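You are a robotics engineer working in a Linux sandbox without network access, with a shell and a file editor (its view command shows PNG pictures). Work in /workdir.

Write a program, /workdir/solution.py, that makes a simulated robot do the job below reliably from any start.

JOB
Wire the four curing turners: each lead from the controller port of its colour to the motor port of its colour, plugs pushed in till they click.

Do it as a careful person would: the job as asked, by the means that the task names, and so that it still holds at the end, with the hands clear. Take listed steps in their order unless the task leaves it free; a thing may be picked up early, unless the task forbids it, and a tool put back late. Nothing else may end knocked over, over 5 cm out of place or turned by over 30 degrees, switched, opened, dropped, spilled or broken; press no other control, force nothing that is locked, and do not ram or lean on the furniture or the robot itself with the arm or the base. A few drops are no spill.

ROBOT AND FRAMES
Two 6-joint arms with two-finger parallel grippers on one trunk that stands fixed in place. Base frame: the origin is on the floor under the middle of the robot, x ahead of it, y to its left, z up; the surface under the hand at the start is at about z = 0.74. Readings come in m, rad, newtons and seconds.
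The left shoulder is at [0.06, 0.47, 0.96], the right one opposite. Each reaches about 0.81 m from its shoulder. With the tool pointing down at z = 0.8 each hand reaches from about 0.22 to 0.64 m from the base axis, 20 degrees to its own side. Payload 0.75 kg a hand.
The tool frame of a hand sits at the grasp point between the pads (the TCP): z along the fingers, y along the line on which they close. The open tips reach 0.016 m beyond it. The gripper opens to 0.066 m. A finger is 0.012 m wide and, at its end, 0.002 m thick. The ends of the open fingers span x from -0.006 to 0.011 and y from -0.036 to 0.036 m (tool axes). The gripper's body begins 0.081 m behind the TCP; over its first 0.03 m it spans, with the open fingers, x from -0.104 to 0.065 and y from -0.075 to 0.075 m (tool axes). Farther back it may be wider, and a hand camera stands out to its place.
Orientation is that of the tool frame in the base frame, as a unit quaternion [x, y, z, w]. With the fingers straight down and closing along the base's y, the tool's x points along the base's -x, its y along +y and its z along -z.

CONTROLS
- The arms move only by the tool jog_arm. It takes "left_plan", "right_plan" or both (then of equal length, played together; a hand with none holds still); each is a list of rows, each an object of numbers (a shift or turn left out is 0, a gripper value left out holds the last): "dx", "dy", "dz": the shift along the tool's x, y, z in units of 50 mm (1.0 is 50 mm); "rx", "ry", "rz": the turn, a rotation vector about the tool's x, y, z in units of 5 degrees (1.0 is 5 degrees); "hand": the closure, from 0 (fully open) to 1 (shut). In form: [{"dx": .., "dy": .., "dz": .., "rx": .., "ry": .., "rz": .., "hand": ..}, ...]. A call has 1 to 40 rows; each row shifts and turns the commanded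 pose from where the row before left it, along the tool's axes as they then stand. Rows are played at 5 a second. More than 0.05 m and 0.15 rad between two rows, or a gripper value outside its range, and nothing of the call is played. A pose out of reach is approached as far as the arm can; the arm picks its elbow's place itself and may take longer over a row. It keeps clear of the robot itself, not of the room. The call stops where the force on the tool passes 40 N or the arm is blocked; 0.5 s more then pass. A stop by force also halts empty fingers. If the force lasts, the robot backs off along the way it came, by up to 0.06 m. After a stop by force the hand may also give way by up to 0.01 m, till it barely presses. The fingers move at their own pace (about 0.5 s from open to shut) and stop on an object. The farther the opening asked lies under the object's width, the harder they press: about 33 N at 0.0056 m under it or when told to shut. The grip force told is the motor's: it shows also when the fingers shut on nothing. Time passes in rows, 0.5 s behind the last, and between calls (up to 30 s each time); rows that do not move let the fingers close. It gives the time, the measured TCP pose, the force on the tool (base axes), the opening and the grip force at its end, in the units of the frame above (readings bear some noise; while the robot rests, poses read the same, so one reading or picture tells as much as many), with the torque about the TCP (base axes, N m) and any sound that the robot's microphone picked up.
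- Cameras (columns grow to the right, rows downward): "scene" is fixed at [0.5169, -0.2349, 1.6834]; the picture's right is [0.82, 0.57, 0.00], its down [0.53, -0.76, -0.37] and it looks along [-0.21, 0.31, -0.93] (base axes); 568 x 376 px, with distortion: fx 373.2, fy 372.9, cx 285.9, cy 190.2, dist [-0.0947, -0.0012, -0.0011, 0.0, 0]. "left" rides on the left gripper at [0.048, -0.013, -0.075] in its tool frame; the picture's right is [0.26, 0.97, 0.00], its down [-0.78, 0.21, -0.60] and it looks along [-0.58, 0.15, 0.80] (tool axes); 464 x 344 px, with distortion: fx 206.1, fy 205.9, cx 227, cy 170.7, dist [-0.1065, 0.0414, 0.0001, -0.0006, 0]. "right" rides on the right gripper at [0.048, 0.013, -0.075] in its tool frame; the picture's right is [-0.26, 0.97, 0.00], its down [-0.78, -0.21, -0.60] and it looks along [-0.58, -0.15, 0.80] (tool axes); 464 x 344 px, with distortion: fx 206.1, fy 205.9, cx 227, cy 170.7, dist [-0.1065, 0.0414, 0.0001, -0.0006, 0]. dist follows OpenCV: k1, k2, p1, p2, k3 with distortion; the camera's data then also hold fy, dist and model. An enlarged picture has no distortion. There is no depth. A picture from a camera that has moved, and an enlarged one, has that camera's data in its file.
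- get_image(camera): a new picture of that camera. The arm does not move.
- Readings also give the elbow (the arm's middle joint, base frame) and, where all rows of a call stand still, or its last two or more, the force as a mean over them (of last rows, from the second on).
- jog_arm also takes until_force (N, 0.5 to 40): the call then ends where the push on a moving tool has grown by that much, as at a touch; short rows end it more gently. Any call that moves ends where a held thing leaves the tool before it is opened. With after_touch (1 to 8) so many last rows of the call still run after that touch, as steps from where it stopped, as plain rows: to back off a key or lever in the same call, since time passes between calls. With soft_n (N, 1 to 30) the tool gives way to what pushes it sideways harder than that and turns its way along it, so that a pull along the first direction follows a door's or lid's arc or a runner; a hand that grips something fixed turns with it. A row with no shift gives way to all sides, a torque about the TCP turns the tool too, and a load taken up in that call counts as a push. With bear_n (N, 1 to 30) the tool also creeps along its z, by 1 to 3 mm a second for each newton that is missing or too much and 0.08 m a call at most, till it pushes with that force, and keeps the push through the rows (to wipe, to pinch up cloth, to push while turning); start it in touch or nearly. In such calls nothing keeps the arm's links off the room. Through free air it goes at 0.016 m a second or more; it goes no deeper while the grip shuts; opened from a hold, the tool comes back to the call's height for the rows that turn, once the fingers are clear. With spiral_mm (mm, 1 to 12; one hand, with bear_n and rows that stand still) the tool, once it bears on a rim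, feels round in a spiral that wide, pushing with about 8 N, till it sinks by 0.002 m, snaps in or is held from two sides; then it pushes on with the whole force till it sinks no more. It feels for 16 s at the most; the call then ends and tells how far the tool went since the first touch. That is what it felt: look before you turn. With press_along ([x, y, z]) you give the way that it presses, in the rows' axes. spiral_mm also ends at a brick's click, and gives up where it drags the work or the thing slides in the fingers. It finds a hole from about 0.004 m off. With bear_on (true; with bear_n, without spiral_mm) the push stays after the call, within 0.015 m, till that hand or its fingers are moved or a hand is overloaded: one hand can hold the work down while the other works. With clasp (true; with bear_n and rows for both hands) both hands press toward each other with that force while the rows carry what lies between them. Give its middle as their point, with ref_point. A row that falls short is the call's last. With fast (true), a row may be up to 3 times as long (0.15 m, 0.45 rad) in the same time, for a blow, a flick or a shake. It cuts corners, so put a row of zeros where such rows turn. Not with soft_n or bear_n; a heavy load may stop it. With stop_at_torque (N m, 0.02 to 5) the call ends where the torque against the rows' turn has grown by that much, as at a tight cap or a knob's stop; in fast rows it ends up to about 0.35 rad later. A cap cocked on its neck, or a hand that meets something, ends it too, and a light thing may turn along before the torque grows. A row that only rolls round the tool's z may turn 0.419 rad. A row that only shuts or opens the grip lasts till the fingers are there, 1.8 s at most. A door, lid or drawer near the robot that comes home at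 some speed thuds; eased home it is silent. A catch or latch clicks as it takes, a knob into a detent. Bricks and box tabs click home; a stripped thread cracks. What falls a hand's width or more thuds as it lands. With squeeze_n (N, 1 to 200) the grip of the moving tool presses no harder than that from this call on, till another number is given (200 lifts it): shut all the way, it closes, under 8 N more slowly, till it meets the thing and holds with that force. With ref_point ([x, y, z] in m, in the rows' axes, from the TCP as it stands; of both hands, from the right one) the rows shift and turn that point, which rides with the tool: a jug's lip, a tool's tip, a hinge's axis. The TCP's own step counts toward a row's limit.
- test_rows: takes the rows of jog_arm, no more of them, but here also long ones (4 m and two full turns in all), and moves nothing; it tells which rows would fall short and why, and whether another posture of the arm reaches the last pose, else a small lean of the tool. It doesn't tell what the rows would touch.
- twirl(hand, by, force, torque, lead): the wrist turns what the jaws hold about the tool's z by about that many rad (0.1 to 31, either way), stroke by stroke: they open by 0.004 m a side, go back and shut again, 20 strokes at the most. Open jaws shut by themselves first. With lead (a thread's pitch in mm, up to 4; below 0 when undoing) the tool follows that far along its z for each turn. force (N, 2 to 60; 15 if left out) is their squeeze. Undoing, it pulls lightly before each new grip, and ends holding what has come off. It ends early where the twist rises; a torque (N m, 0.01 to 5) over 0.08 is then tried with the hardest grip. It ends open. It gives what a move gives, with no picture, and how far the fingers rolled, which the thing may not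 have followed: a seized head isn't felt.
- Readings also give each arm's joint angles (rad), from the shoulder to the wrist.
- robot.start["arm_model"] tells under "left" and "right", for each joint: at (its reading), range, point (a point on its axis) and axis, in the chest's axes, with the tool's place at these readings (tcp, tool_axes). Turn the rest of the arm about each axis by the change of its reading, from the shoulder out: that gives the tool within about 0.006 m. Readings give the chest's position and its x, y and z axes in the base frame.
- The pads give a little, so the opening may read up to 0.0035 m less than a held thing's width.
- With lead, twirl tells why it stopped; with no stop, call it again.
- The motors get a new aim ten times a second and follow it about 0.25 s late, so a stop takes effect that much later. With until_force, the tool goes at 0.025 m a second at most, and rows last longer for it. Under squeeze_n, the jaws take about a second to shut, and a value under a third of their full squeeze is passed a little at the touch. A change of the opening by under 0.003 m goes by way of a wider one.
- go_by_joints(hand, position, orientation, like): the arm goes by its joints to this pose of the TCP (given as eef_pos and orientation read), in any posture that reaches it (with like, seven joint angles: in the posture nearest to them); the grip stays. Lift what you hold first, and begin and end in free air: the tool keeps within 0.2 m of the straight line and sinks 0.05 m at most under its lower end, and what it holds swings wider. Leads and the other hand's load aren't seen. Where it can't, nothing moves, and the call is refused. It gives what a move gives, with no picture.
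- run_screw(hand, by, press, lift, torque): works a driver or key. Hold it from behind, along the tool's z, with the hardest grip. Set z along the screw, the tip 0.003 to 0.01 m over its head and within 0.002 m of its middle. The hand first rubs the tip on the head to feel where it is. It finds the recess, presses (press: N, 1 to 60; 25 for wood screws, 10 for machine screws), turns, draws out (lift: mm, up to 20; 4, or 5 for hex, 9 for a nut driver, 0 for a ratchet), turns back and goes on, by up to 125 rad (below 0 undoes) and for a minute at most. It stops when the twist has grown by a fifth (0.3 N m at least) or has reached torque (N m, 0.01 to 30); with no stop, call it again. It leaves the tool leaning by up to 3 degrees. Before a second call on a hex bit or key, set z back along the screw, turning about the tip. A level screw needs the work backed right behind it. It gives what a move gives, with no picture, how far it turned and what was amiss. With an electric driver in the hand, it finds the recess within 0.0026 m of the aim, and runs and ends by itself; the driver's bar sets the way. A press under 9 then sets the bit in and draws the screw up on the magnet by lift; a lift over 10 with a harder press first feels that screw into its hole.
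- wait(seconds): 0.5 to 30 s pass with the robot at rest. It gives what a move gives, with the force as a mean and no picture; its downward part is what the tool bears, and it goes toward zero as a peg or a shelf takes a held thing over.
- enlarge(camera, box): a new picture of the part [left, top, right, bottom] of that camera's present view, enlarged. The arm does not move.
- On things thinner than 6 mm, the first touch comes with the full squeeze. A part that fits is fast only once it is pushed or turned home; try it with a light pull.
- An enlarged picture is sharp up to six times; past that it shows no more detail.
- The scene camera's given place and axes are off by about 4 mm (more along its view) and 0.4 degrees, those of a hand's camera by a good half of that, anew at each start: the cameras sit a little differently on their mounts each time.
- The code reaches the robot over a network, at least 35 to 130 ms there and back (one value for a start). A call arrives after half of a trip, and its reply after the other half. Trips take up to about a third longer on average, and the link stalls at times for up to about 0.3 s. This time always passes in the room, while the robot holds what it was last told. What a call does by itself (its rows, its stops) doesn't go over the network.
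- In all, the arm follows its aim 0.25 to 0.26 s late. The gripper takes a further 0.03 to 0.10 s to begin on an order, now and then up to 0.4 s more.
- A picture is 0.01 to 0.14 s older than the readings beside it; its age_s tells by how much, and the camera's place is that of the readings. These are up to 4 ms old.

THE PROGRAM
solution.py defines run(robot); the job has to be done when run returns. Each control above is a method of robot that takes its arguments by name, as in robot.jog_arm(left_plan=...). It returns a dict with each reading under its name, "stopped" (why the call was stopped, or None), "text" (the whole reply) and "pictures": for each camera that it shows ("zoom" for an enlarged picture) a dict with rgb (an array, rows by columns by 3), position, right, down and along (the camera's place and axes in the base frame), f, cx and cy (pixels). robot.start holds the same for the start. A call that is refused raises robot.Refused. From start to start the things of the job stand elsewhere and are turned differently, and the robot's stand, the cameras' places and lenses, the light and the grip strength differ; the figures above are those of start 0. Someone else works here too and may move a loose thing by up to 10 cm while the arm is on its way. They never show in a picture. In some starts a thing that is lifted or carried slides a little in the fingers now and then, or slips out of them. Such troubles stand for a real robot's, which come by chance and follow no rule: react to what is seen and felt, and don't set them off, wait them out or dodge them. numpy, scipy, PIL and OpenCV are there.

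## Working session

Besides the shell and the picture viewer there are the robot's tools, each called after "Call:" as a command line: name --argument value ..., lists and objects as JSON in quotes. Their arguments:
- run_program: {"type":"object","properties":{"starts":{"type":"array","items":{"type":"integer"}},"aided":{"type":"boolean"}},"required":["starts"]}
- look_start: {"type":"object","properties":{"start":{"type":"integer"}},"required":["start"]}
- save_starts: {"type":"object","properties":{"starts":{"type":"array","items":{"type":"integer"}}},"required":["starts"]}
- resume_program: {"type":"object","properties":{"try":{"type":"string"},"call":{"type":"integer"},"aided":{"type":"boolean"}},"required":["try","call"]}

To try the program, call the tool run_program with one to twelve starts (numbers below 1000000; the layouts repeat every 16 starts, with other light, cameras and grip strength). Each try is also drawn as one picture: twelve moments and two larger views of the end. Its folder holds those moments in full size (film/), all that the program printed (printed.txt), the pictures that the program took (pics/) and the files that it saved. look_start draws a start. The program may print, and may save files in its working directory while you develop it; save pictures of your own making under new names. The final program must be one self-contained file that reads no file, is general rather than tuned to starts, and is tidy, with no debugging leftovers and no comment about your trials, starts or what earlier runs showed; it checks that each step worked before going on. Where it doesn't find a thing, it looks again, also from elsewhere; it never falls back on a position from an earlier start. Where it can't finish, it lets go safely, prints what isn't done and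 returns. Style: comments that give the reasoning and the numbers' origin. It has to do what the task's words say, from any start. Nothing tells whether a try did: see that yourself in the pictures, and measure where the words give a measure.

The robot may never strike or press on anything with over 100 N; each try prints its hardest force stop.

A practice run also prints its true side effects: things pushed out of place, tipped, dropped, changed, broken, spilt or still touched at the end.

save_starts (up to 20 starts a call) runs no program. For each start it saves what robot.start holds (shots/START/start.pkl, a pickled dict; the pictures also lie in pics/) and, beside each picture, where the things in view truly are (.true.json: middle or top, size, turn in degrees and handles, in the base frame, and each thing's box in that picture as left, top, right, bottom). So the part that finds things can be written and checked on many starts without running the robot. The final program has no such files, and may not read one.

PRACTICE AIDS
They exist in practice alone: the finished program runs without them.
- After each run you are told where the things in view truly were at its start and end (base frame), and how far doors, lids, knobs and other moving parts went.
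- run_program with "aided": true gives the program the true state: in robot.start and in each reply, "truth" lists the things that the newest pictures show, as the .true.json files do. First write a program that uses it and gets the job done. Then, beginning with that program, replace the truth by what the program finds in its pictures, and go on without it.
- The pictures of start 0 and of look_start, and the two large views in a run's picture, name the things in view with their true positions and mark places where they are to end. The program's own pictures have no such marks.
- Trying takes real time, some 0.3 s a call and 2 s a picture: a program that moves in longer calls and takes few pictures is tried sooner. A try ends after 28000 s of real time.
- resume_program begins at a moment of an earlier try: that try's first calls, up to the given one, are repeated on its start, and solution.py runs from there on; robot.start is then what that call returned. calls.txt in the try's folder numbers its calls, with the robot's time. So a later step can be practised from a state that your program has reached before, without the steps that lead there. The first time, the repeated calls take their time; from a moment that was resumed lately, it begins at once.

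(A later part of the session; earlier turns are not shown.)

Call:
run_program --starts '[112,116,127,113,114,115,118,120,122,124,125,126]' --aided true

```text
start 112: the program ran to its end; ended at 705 s after 499 calls; force stops 0; side effects: none; picture: runs/023_start112/film.png
truly, at the start (base frame, m): green lead middle [0.37, 0.199, 0.744]; green plug middle [0.47, 0.241, 0.747], turned -85.0 degrees; green plug middle [0.476, 0.175, 0.747], turned -86.0 degrees; blue lead middle [0.341, 0.121, 0.744]; blue plug middle [0.45, 0.125, 0.748], turned -106.0 degrees; blue plug middle [0.432, 0.061, 0.747], turned -106.0 degrees; yellow lead middle [0.306, -0.048, 0.743]; yellow plug middle [0.413, -0.031, 0.747], turned -99.0 degrees; yellow plug middle [0.403, -0.097, 0.747], turned -99.0 degrees; red lead middle [0.296, -0.219, 0.743]; red plug middle [0.384, -0.155, 0.747], turned -72.0 degrees; red plug middle [0.405, -0.218, 0.747], turned -72.0 degrees
truly, at the end (base frame, m): green lead middle [0.418, -0.102, 0.774]; green plug middle [0.505, -0.22, 0.78], turned -90.0 degrees; green plug middle [0.505, 0.005, 0.78], turned -88.0 degrees; blue lead middle [0.403, -0.08, 0.758]; blue plug middle [0.505, -0.035, 0.78], turned -90.0 degrees; blue plug middle [0.505, -0.13, 0.78], turned -91.0 degrees; yellow lead middle [0.416, 0.158, 0.759]; yellow plug middle [0.504, 0.27, 0.781], turned -89.0 degrees; yellow plug middle [0.505, 0.045, 0.78], turned -90.0 degrees; red lead middle [0.403, 0.133, 0.759]; red plug middle [0.505, 0.18, 0.78], turned -90.0 degrees; red plug middle [0.505, 0.085, 0.78], turned -90.0 degrees
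167   lifting its lead clear
168   FAULT in lift_clear 24 of 45
169 ['heard: thud']
171   it slipped out of the fingers
191 drew out green 0.028 share 0.57
370   FAULT in travel 11 of 27
371 ['heard: thud']
371   it slipped out of the fingers
388   FAULT in travel 16 of 17
389 ['heard: thud']
389   it slipped out of the fingers
439   FAULT in line_up 0 of 2
441   the red plug is not lined up with its hole
442   the red plug slipped out of the fingers
499 all four leads are wired

start 116: the program ran to its end; ended at 851 s after 596 calls; force stops 0; side effects: none; picture: runs/023_start116/film.png
truly, at the start (base frame, m): green lead middle [0.324, 0.243, 0.744]; green plug middle [0.41, 0.312, 0.747], turned -70.0 degrees; green plug middle [0.431, 0.249, 0.747], turned -69.0 degrees; blue lead middle [0.346, 0.147, 0.744]; blue plug middle [0.454, 0.162, 0.747], turned -99.0 degrees; blue plug middle [0.443, 0.098, 0.747], turned -100.0 degrees; yellow lead middle [0.319, 0.005, 0.743]; yellow plug middle [0.422, 0.04, 0.747], turned -89.0 degrees; yellow plug middle [0.424, -0.026, 0.747], turned -89.0 degrees; red lead middle [0.262, -0.112, 0.743]; red plug middle [0.37, -0.097, 0.747], turned -100.0 degrees; red plug middle [0.358, -0.162, 0.747], turned -100.0 degrees
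truly, at the end (base frame, m): green lead middle [0.414, -0.059, 0.762]; green plug middle [0.504, 0.055, 0.779], turned -90.0 degrees; green plug middle [0.505, -0.17, 0.78], turned -90.0 degrees; blue lead middle [0.404, -0.033, 0.757]; blue plug middle [0.505, 0.015, 0.78], turned -90.0 degrees; blue plug middle [0.505, -0.08, 0.78], turned -90.0 degrees; yellow lead middle [0.416, 0.208, 0.758]; yellow plug middle [0.504, 0.32, 0.78], turned -89.0 degrees; yellow plug middle [0.504, 0.095, 0.78], turned -89.0 degrees; red lead middle [0.403, 0.183, 0.759]; red plug middle [0.505, 0.23, 0.78], turned -90.0 degrees; red plug middle [0.505, 0.135, 0.78], turned -90.0 degrees
102   FAULT in line_up 0 of 2
104   the blue plug is not lined up with its hole
105   the blue plug slipped out of the fingers
125   FAULT in travel 0 of 5
126 ['heard: thud']
127   the blue plug slipped out of the fingers
207   lifting its lead clear
251   FAULT in travel 2 of 9
252 ['heard: thud']
253   the green plug slipped out of the fingers
421   FAULT in travel 6 of 7
422 ['heard: thud']
423   the yellow plug slipped out of the fingers
596 all four leads are wired

start 127: the program ran to its end; ended at 801 s after 544 calls; force stops 0; side effects: none; picture: runs/023_start127/film.png
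truly, at the start (base frame, m): green lead middle [0.295, 0.231, 0.745]; green plug middle [0.404, 0.255, 0.747], turned -94.0 degrees; green plug middle [0.392, 0.191, 0.747], turned -96.0 degrees; blue lead middle [0.293, 0.12, 0.744]; blue plug middle [0.402, 0.111, 0.747], turned -114.0 degrees; blue plug middle [0.376, 0.049, 0.747], turned -112.0 degrees; yellow lead middle [0.365, -0.006, 0.75]; yellow plug middle [0.465, 0.037, 0.747], turned -83.0 degrees; yellow plug middle [0.473, -0.028, 0.747], turned -83.0 degrees; red lead middle [0.356, -0.053, 0.743]; red plug middle [0.464, -0.072, 0.747], turned -118.0 degrees; red plug middle [0.433, -0.13, 0.747], turned -118.0 degrees
truly, at the end (base frame, m): green lead middle [0.415, -0.107, 0.761]; green plug middle [0.505, 0.005, 0.78], turned -90.0 degrees; green plug middle [0.505, -0.22, 0.78], turned -91.0 degrees; blue lead middle [0.404, -0.087, 0.756]; blue plug middle [0.504, -0.035, 0.779], turned -90.0 degrees; blue plug middle [0.505, -0.13, 0.78], turned -90.0 degrees; yellow lead middle [0.414, 0.159, 0.762]; yellow plug middle [0.505, 0.27, 0.78], turned -90.0 degrees; yellow plug middle [0.505, 0.045, 0.78], turned -90.0 degrees; red lead middle [0.403, 0.134, 0.76]; red plug middle [0.505, 0.18, 0.78], turned -90.0 degrees; red plug middle [0.505, 0.085, 0.78], turned -90.0 degrees
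83   a finger stopped 12 mm above the table
160   lifting its lead clear
161   FAULT in lift_clear 29 of 46
162 ['heard: thud']
164   it slipped out of the fingers
233   FAULT in line_up 0 of 2
235   the green plug is not lined up with its hole
236   the green plug slipped out of the fingers
277   FAULT in travel 7 of 10
278 ['heard: thud']
279   the green plug slipped out of the fingers
322   FAULT in line_up 1 of 2
324   the green plug is not lined up with its hole
325   the green plug slipped out of the fingers
544 all four leads are wired

start 113: the program ran to its end; ended at 700 s after 488 calls; force stops 0; side effects: none; picture: runs/023_start113/film.png
truly, at the start (base frame, m): green lead middle [0.311, 0.212, 0.743]; green plug middle [0.376, 0.299, 0.747], turned -55.0 degrees; green plug middle [0.415, 0.245, 0.747], turned -56.0 degrees; blue lead middle [0.304, 0.166, 0.745]; blue plug middle [0.412, 0.177, 0.748], turned -100.0 degrees; blue plug middle [0.399, 0.114, 0.747], turned -101.0 degrees; yellow lead middle [0.319, -0.041, 0.743]; yellow plug middle [0.417, 0.006, 0.747], turned -82.0 degrees; yellow plug middle [0.426, -0.059, 0.747], turned -82.0 degrees; red lead middle [0.311, -0.193, 0.743]; red plug middle [0.415, -0.162, 0.747], turned -91.0 degrees; red plug middle [0.414, -0.228, 0.747], turned -91.0 degrees
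truly, at the end (base frame, m): green lead middle [0.364, -0.107, 0.763]; green plug middle [0.455, 0.005, 0.78], turned -90.0 degrees; green plug middle [0.455, -0.22, 0.78], turned -90.0 degrees; blue lead middle [0.353, -0.082, 0.757]; blue plug middle [0.455, -0.035, 0.78], turned -90.0 degrees; blue plug middle [0.454, -0.13, 0.779], turned -90.0 degrees; yellow lead middle [0.366, 0.158, 0.758]; yellow plug middle [0.454, 0.27, 0.78], turned -90.0 degrees; yellow plug middle [0.455, 0.045, 0.78], turned -90.0 degrees; red lead middle [0.353, 0.133, 0.759]; red plug middle [0.455, 0.18, 0.78], turned -90.0 degrees; red plug middle [0.455, 0.085, 0.78], turned -90.0 degrees
33   FAULT in travel 3 of 37
34 ['heard: thud']
35   it slipped out of the fingers
93   FAULT in travel 1 of 16
94 ['heard: thud']
94   it slipped out of the fingers
163   FAULT in travel 8 of 16
164 ['heard: thud']
165   the blue plug slipped out of the fingers
235   FAULT in travel 4 of 14
236 ['heard: thud']
237   the green plug slipped out of the fingers
488 all four leads are wired

start 114: the program ran to its end; ended at 801 s after 515 calls; force stops 0; side effects: none; picture: runs/023_start114/film.png
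truly, at the start (base frame, m): green lead middle [0.302, 0.301, 0.743]; green plug middle [0.4, 0.348, 0.747], turned -82.0 degrees; green plug middle [0.409, 0.282, 0.747], turned -82.0 degrees; blue lead middle [0.282, 0.133, 0.743]; blue plug middle [0.389, 0.152, 0.747], turned -97.0 degrees; blue plug middle [0.381, 0.087, 0.747], turned -97.0 degrees; yellow lead middle [0.3, -0.073, 0.743]; yellow plug middle [0.379, -0.002, 0.747], turned -60.0 degrees; yellow plug middle [0.412, -0.059, 0.747], turned -60.0 degrees; red lead middle [0.249, -0.189, 0.743]; red plug middle [0.337, -0.125, 0.747], turned -72.0 degrees; red plug middle [0.358, -0.188, 0.747], turned -72.0 degrees
truly, at the end (base frame, m): green lead middle [0.363, -0.057, 0.764]; green plug middle [0.455, 0.055, 0.779], turned -90.0 degrees; green plug middle [0.455, -0.17, 0.78], turned -90.0 degrees; blue lead middle [0.353, -0.032, 0.759]; blue plug middle [0.455, 0.015, 0.78], turned -90.0 degrees; blue plug middle [0.455, -0.08, 0.78], turned -90.0 degrees; yellow lead middle [0.365, 0.212, 0.758]; yellow plug middle [0.455, 0.32, 0.78], turned -89.0 degrees; yellow plug middle [0.455, 0.095, 0.78], turned -91.0 degrees; red lead middle [0.353, 0.185, 0.759]; red plug middle [0.455, 0.23, 0.78], turned -90.0 degrees; red plug middle [0.455, 0.135, 0.78], turned -90.0 degrees
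54   FAULT in travel 7 of 32
55 ['heard: thud']
55   it slipped out of the fingers
317   FAULT in travel 18 of 24
318 ['heard: thud']
318   it slipped out of the fingers
332   a finger stopped 17 mm above the table
332   no hold on the red cable
334 drew out red 0.044 share 0.78
347   no hold on the red cable
349 drew out red 0.068 share 0.78
366 drew out red 0.044 share 1.00
401   FAULT in travel 0 of 12
402 ['heard: thud']
403   the red plug slipped out of the fingers
457   FAULT in line_up 0 of 2
459   the red plug is not lined up with its hole
460   the red plug slipped out of the fingers
515 all four leads are wired

start 115: the program ran to its end; ended at 714 s after 485 calls; force stops 0; side effects: none; picture: runs/023_start115/film.png
truly, at the start (base frame, m): green lead middle [0.351, 0.187, 0.743]; green plug middle [0.461, 0.189, 0.747], turned -103.0 degrees; green plug middle [0.44, 0.125, 0.747], turned -108.0 degrees; blue lead middle [0.331, 0.071, 0.743]; blue plug middle [0.435, 0.038, 0.747], turned -121.0 degrees; blue plug middle [0.399, -0.013, 0.747], turned -125.0 degrees; yellow lead middle [0.299, -0.151, 0.743]; yellow plug middle [0.38, -0.078, 0.747], turned -66.0 degrees; yellow plug middle [0.407, -0.139, 0.747], turned -66.0 degrees; red lead middle [0.266, -0.22, 0.744]; red plug middle [0.373, -0.198, 0.747], turned -96.0 degrees; red plug middle [0.366, -0.263, 0.747], turned -96.0 degrees
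truly, at the end (base frame, m): green lead middle [0.414, -0.157, 0.764]; green plug middle [0.505, -0.045, 0.78], turned -90.0 degrees; green plug middle [0.505, -0.27, 0.78], turned -90.0 degrees; blue lead middle [0.403, -0.132, 0.759]; blue plug middle [0.505, -0.085, 0.78], turned -90.0 degrees; blue plug middle [0.505, -0.18, 0.78], turned -90.0 degrees; yellow lead middle [0.415, 0.108, 0.758]; yellow plug middle [0.504, 0.22, 0.781], turned -89.0 degrees; yellow plug middle [0.505, -0.005, 0.779], turned -90.0 degrees; red lead middle [0.403, 0.082, 0.758]; red plug middle [0.505, 0.13, 0.78], turned -90.0 degrees; red plug middle [0.504, 0.035, 0.779], turned -89.0 degrees
112   FAULT in travel 1 of 8
113 ['heard: thud']
114   the blue plug slipped out of the fingers
245   FAULT in travel 2 of 26
246 ['heard: thud']
246   it slipped out of the fingers
288   FAULT in line_up 1 of 2
290   the yellow plug is not lined up with its hole
291   the yellow plug slipped out of the fingers
427   FAULT in travel 1 of 13
428 ['heard: thud']
429   the red plug slipped out of the fingers
485 all four leads are wired

start 118: the program ran to its end; ended at 339 s after 225 calls; force stops 0; side effects: none; picture: runs/023_start118/film.png
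truly, at the start (base frame, m): green lead middle [0.278, 0.116, 0.745]; green plug middle [0.374, 0.166, 0.747], turned -78.0 degrees; green plug middle [0.387, 0.103, 0.748], turned -84.0 degrees; blue lead middle [0.284, 0.041, 0.743]; blue plug middle [0.393, 0.041, 0.747], turned -107.0 degrees; blue plug middle [0.373, -0.022, 0.747], turned -107.0 degrees; yellow lead middle [0.292, -0.149, 0.743]; yellow plug middle [0.4, -0.134, 0.747], turned -100.0 degrees; yellow plug middle [0.389, -0.199, 0.747], turned -100.0 degrees; red lead middle [0.292, -0.346, 0.743]; red plug middle [0.398, -0.319, 0.747], turned -93.0 degrees; red plug middle [0.394, -0.385, 0.747], turned -93.0 degrees
truly, at the end (base frame, m): green lead middle [0.363, -0.208, 0.762]; green plug middle [0.454, -0.095, 0.779], turned -90.0 degrees; green plug middle [0.455, -0.32, 0.78], turned -90.0 degrees; blue lead middle [0.354, -0.184, 0.758]; blue plug middle [0.455, -0.135, 0.78], turned -90.0 degrees; blue plug middle [0.455, -0.23, 0.78], turned -90.0 degrees; yellow lead middle [0.267, 0.112, 0.743]; yellow plug middle [0.403, 0.157, 0.747], turned -90.0 degrees; yellow plug middle [0.271, -0.045, 0.747], turned -175.0 degrees; red lead middle [0.424, -0.641, 0.743]; red plug middle [0.369, -0.475, 0.747], turned 22.0 degrees; red plug middle [0.572, -0.736, 0.747], turned -127.0 degrees
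223   FAULT in line_up 0 of 2
~~^^^^^^^^^^^^^
  File "solution.py", line 491, in measure
    offset, weight = find_edges(view, view.paint(colour), pixels, normals, reach,
                     ~~~~~~~~~~^^^^^^^^^^^^^^^^^^^^^^^^^^^^^^^^^^^^^^^^^^^^^^^^^^
                                np.clip(0.8 * MM * scale, 1, 2.5))
                                ^^^^^^^^^^^^^^^^^^^^^^^^^^^^^^^^^^
  File "solution.py", line 198, in find_edges
    amount = np.mean([sample(field, g) for g in grids], axis=0)
                      ~~~~~~^^^^^^^^^^
  File "solution.py", line 181, in sample
    return cv2.remap(image, np.float32(pixels), None, cv2.INTER_LINEAR, borderMode=cv2.BORDER_REPLICATE)
           ~~~~~~~~~^^^^^^^^^^^^^^^^^^^^^^^^^^^^^^^^^^^^^^^^^^^^^^^^^^^^^^^^^^^^^^^^^^^^^^^^^^^^^^^^^^^^
cv2.error: OpenCV(4.12.0) /io/opencv/modules/imgproc/src/imgwarp.cpp:1703: error: (-215:Assertion failed) !_map1.empty() in function 'remap'

start 120: the program ran to its end; ended at 794 s after 521 calls; force stops 0; side effects: none; picture: runs/023_start120/film.png
truly, at the start (base frame, m): green lead middle [0.302, 0.192, 0.743]; green plug middle [0.405, 0.229, 0.747], turned -88.0 degrees; green plug middle [0.407, 0.163, 0.747], turned -88.0 degrees; blue lead middle [0.327, -0.023, 0.743]; blue plug middle [0.433, 0.017, 0.747], turned -88.0 degrees; blue plug middle [0.429, -0.049, 0.747], turned -88.0 degrees; yellow lead middle [0.336, -0.048, 0.744]; yellow plug middle [0.44, -0.016, 0.747], turned -90.0 degrees; yellow plug middle [0.44, -0.082, 0.747], turned -90.0 degrees; red lead middle [0.363, -0.197, 0.743]; red plug middle [0.469, -0.173, 0.747], turned -95.0 degrees; red plug middle [0.464, -0.239, 0.747], turned -95.0 degrees
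truly, at the end (base frame, m): green lead middle [0.414, -0.106, 0.764]; green plug middle [0.505, 0.005, 0.78], turned -90.0 degrees; green plug middle [0.505, -0.22, 0.78], turned -91.0 degrees; blue lead middle [0.404, -0.082, 0.758]; blue plug middle [0.505, -0.035, 0.78], turned -90.0 degrees; blue plug middle [0.505, -0.13, 0.78], turned -91.0 degrees; yellow lead middle [0.416, 0.158, 0.757]; yellow plug middle [0.505, 0.27, 0.78], turned -90.0 degrees; yellow plug middle [0.505, 0.045, 0.78], turned -90.0 degrees; red lead middle [0.403, 0.134, 0.758]; red plug middle [0.505, 0.18, 0.78], turned -91.0 degrees; red plug middle [0.505, 0.085, 0.78], turned -90.0 degrees
76   FAULT in line_up 1 of 2
78   the blue plug is not lined up with its hole
79   the blue plug slipped out of the fingers
118   FAULT in travel 4 of 9
119 ['heard: thud']
120   the blue plug slipped out of the fingers
326   FAULT in line_up 1 of 2
328   the yellow plug is not lined up with its hole
329   the yellow plug slipped out of the fingers
432   FAULT in travel 4 of 13
433 ['heard: thud']
435   the red plug slipped out of the fingers
521 all four leads are wired

start 122: the program ran to its end; ended at 690 s after 474 calls; force stops 2, the hardest at 40 N; side effects: none; picture: runs/023_start122/film.png
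truly, at the start (base frame, m): green lead middle [0.286, 0.178, 0.743]; green plug middle [0.35, 0.267, 0.747], turned -53.0 degrees; green plug middle [0.39, 0.214, 0.747], turned -54.0 degrees; blue lead middle [0.345, 0.085, 0.744]; blue plug middle [0.464, 0.108, 0.747], turned -93.0 degrees; blue plug middle [0.431, 0.057, 0.747], turned -85.0 degrees; yellow lead middle [0.36, -0.028, 0.743]; yellow plug middle [0.468, -0.014, 0.747], turned -96.0 degrees; yellow plug middle [0.457, -0.074, 0.747], turned -99.0 degrees; red lead middle [0.309, -0.242, 0.743]; red plug middle [0.387, -0.166, 0.747], turned -63.0 degrees; red plug middle [0.417, -0.225, 0.747], turned -63.0 degrees
truly, at the end (base frame, m): green lead middle [0.413, -0.107, 0.764]; green plug middle [0.505, 0.005, 0.78], turned -90.0 degrees; green plug middle [0.505, -0.22, 0.78], turned -90.0 degrees; blue lead middle [0.403, -0.085, 0.758]; blue plug middle [0.504, -0.035, 0.78], turned -89.0 degrees; blue plug middle [0.505, -0.13, 0.78], turned -90.0 degrees; yellow lead middle [0.416, 0.158, 0.758]; yellow plug middle [0.505, 0.27, 0.78], turned -90.0 degrees; yellow plug middle [0.505, 0.045, 0.78], turned -90.0 degrees; red lead middle [0.403, 0.134, 0.759]; red plug middle [0.505, 0.18, 0.78], turned -90.0 degrees; red plug middle [0.505, 0.085, 0.78], turned -90.0 degrees
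34   FAULT in travel 1 of 35
35 ['heard: thud']
35   it slipped out of the fingers
52   FAULT in travel 13 of 35
53 ['heard: thud']
53   it slipped out of the fingers
195   FAULT in travel 6 of 10
196 ['heard: thud']
196   it slipped out of the fingers
296   FAULT in line_up 0 of 2
298   the yellow plug is not lined up with its hole
299   the yellow plug slipped out of the fingers
463 the blue plug stands out of the controller by 1.9 mm
474 all four leads are wired

start 124: the program ran to its end; ended at 698 s after 472 calls; force stops 0; side effects: none; picture: runs/023_start124/film.png
truly, at the start (base frame, m): green lead middle [0.326, 0.367, 0.743]; green plug middle [0.435, 0.373, 0.747], turned -105.0 degrees; green plug middle [0.418, 0.309, 0.747], turned -105.0 degrees; blue lead middle [0.329, 0.177, 0.743]; blue plug middle [0.42, 0.229, 0.747], turned -74.0 degrees; blue plug middle [0.441, 0.172, 0.747], turned -82.0 degrees; yellow lead middle [0.323, 0.04, 0.743]; yellow plug middle [0.432, 0.062, 0.747], turned -94.0 degrees; yellow plug middle [0.421, -0.002, 0.747], turned -100.0 degrees; red lead middle [0.336, -0.074, 0.743]; red plug middle [0.445, -0.067, 0.747], turned -104.0 degrees; red plug middle [0.428, -0.131, 0.747], turned -105.0 degrees
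truly, at the end (base frame, m): green lead middle [0.413, -0.008, 0.765]; green plug middle [0.505, 0.105, 0.779], turned -90.0 degrees; green plug middle [0.505, -0.12, 0.78], turned -90.0 degrees; blue lead middle [0.403, 0.016, 0.759]; blue plug middle [0.505, 0.065, 0.78], turned -90.0 degrees; blue plug middle [0.505, -0.03, 0.78], turned -90.0 degrees; yellow lead middle [0.416, 0.258, 0.757]; yellow plug middle [0.505, 0.37, 0.779], turned -90.0 degrees; yellow plug middle [0.505, 0.145, 0.78], turned -90.0 degrees; red lead middle [0.403, 0.233, 0.758]; red plug middle [0.505, 0.28, 0.78], turned -90.0 degrees; red plug middle [0.505, 0.185, 0.78], turned -90.0 degrees
104   FAULT in travel 3 of 16
105 ['heard: thud']
106   the blue plug slipped out of the fingers
257   FAULT in travel 13 of 18
258 ['heard: thud']
260   the yellow plug slipped out of the fingers
279   FAULT in travel 5 of 8
280 ['heard: thud']
282   the yellow plug slipped out of the fingers
303   FAULT in travel 1 of 7
304 ['heard: thud']
305   the yellow plug slipped out of the fingers
472 all four leads are wired

start 125: the program ran to its end; ended at 782 s after 527 calls; force stops 0; side effects: none; picture: runs/023_start125/film.png
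truly, at the start (base frame, m): green lead middle [0.352, 0.267, 0.743]; green plug middle [0.428, 0.345, 0.747], turned -62.0 degrees; green plug middle [0.459, 0.287, 0.747], turned -62.0 degrees; blue lead middle [0.318, 0.201, 0.745]; blue plug middle [0.423, 0.228, 0.747], turned -94.0 degrees; blue plug middle [0.42, 0.161, 0.747], turned -94.0 degrees; yellow lead middle [0.359, 0.115, 0.743]; yellow plug middle [0.467, 0.107, 0.747], turned -112.0 degrees; yellow plug middle [0.443, 0.046, 0.747], turned -111.0 degrees; red lead middle [0.365, -0.045, 0.743]; red plug middle [0.467, -0.006, 0.747], turned -87.0 degrees; red plug middle [0.47, -0.072, 0.747], turned -87.0 degrees
truly, at the end (base frame, m): green lead middle [0.414, -0.059, 0.762]; green plug middle [0.505, 0.055, 0.78], turned -90.0 degrees; green plug middle [0.505, -0.17, 0.78], turned -90.0 degrees; blue lead middle [0.404, -0.037, 0.757]; blue plug middle [0.505, 0.015, 0.78], turned -90.0 degrees; blue plug middle [0.505, -0.08, 0.78], turned -90.0 degrees; yellow lead middle [0.415, 0.208, 0.758]; yellow plug middle [0.504, 0.32, 0.781], turned -89.0 degrees; yellow plug middle [0.505, 0.095, 0.78], turned -89.0 degrees; red lead middle [0.403, 0.184, 0.759]; red plug middle [0.504, 0.23, 0.78], turned -90.0 degrees; red plug middle [0.505, 0.135, 0.78], turned -90.0 degrees
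187   FAULT in line_up 0 of 2
189   the green plug is not lined up with its hole
190   the green plug slipped out of the fingers
242   FAULT in line_up 1 of 2
244   the green plug is not lined up with its hole
245   the green plug slipped out of the fingers
273   FAULT in travel 4 of 7
274 ['heard: thud']
275   the green plug slipped out of the fingers
356   FAULT in travel 1 of 7
357 ['heard: thud']
358   the yellow plug slipped out of the fingers
527 all four leads are wired

start 126: the program ran to its end; ended at 679 s after 463 calls; force stops 1, the hardest at 40 N; side effects: none; picture: runs/023_start126/film.png
truly, at the start (base frame, m): green lead middle [0.327, 0.194, 0.743]; green plug middle [0.431, 0.229, 0.747], turned -89.0 degrees; green plug middle [0.432, 0.163, 0.747], turned -89.0 degrees; blue lead middle [0.37, 0.073, 0.743]; blue plug middle [0.477, 0.093, 0.747], turned -97.0 degrees; blue plug middle [0.469, 0.027, 0.747], turned -97.0 degrees; yellow lead middle [0.371, -0.085, 0.743]; yellow plug middle [0.47, -0.044, 0.747], turned -84.0 degrees; yellow plug middle [0.479, -0.109, 0.747], turned -87.0 degrees; red lead middle [0.353, -0.207, 0.743]; red plug middle [0.464, -0.218, 0.747], turned -112.0 degrees; red plug middle [0.435, -0.277, 0.747], turned -115.0 degrees
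truly, at the end (base frame, m): green lead middle [0.414, -0.158, 0.764]; green plug middle [0.505, -0.045, 0.78], turned -90.0 degrees; green plug middle [0.505, -0.27, 0.78], turned -90.0 degrees; blue lead middle [0.403, -0.133, 0.758]; blue plug middle [0.505, -0.085, 0.78], turned -90.0 degrees; blue plug middle [0.505, -0.18, 0.78], turned -90.0 degrees; yellow lead middle [0.416, 0.108, 0.758]; yellow plug middle [0.505, 0.22, 0.78], turned -90.0 degrees; yellow plug middle [0.505, -0.005, 0.78], turned -90.0 degrees; red lead middle [0.403, 0.083, 0.759]; red plug middle [0.505, 0.13, 0.78], turned -90.0 degrees; red plug middle [0.505, 0.035, 0.78], turned -90.0 degrees
135   FAULT in travel 14 of 18
136 ['heard: thud']
136   it slipped out of the fingers
235   FAULT in travel 3 of 7
236 ['heard: thud']
237   the yellow plug slipped out of the fingers
257   FAULT in travel 3 of 7
258 ['heard: thud']
259   the yellow plug slipped out of the fingers
311   FAULT in travel 4 of 14
312 ['heard: thud']
313   the yellow plug slipped out of the fingers
344   no click from the yellow plug
463 all four leads are wired
```

```bash
cd /workdir && cat build.sh && wc -l p*.py x_*.py
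```

```text
#!/bin/bash
# build.sh [extra files...] : parts + extras -> solution.py
cd /workdir; cat p[1-9]_*.py "$@" > solution.py; python3 -m py_compile solution.py
    95 p1_base.py
   402 p2_vision.py
   305 p3_motion.py
   220 p4_table.py
   466 p5_hands.py
   273 p6_job.py
    17 ps.py
     5 pv.py
    17 x_cal.py
    48 x_common.py
   107 x_dev.py
    25 x_fault.py
    29 x_fly.py
    17 x_fric.py
    77 x_ins.py
    40 x_ins2.py
    15 x_log.py
    45 x_push.py
    18 x_survey.py
  2221 total
```

```bash
cd /workdir && cat p1_base.py
```

```text
"""Wires the four curing turners: each lead from the controller port of its colour to the motor port of its colour.

The hands' cameras first find the eight ports, which also calibrates the arms. Then, move by move, the table is
charted from above and one plug is taken up, steered into its hole by sight and pressed till it clicks. In the end
each port is looked at from near.

Lengths are in metres, and poses are 4 x 4 matrices in the base frame. The robot's sizes and the table's height come
from the robot's description; the sizes and colours of ports, plugs and cables are measured in enlarged pictures.
"""
from collections import namedtuple
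from itertools import pairwise, product

import cv2
import numpy as np
from scipy.optimize import least_squares, nnls
from scipy.spatial.transform import Rotation

MM = 0.001
DEG = np.pi / 180
COLOURS = ('red', 'yellow', 'green', 'blue')
SIDE = {'left': 1, 'right': -1}
TABLE_Z = 0.74

# A port's frame: origin in the middle of the hole, x into the face, z up.
PORT_Z = 0.78
HOLE_RADIUS = 3.25 * MM
LABEL_SIZE = np.array([31.85, 11.9]) * MM
LABEL_RISE = 24 * MM

# A plug's frame: origin in the middle of its body, x toward the barrel.
BODY = np.array([29.4, 14.45, 14.45]) * MM
BODY_ROUNDING = 2.6 * MM
BOOT_LENGTH, BOOT_RADII = 10.1 * MM, (4.45 * MM, 2.9 * MM)
BARREL_LENGTH = 10 * MM
TIP = BODY[0] / 2 + BARREL_LENGTH
LYING_Z = TABLE_Z + BODY[2] / 2


# ---------------------------------------------------------------- geometry

def unit(vector):
    return vector / np.linalg.norm(vector)


def frame(position=(0, 0, 0), rotation=None):
    """A pose as a 4 x 4 matrix."""
    pose = np.eye(4)
    pose[:3, 3] = position
    if rotation is not None:
        pose[:3, :3] = rotation
    return pose


def nudge(step):
    """The pose of a shift and a rotation vector, six numbers in all."""
    return frame(step[:3], cv2.Rodrigues(np.array(step[3:], float))[0])


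def turn_of(pose):
    return Rotation.from_matrix(pose[:3, :3]).as_rotvec()


def between(a, b):
    """Pose b as seen from pose a, as a shift and a rotation vector."""
    relative = np.linalg.inv(a) @ b
    return np.r_[relative[:3, 3], turn_of(relative)]


def distance(a, b):
    return np.linalg.norm(a[:3, 3] - b[:3, 3])


def level(position, heading):
    """An upright frame whose x points along this heading."""
    return nudge(np.r_[position, 0, 0, heading])


def heading_of(pose):
    return np.arctan2(pose[1, 0], pose[0, 0])


def wrap(angle):
    return (angle + np.pi) % (2 * np.pi) - np.pi


def carry(pose, points):
    return np.asarray(points) @ pose[:3, :3].T + pose[:3, 3]


def tool_pose(position, heading, lean, roll=0.0):
    """The hand from above, its fingers leaning toward the heading and its camera behind them."""
    turn = Rotation.from_euler('ZXY', [heading, roll, -lean]).as_matrix()
    return frame(position, turn @ np.diag([-1.0, 1.0, -1.0]))
```

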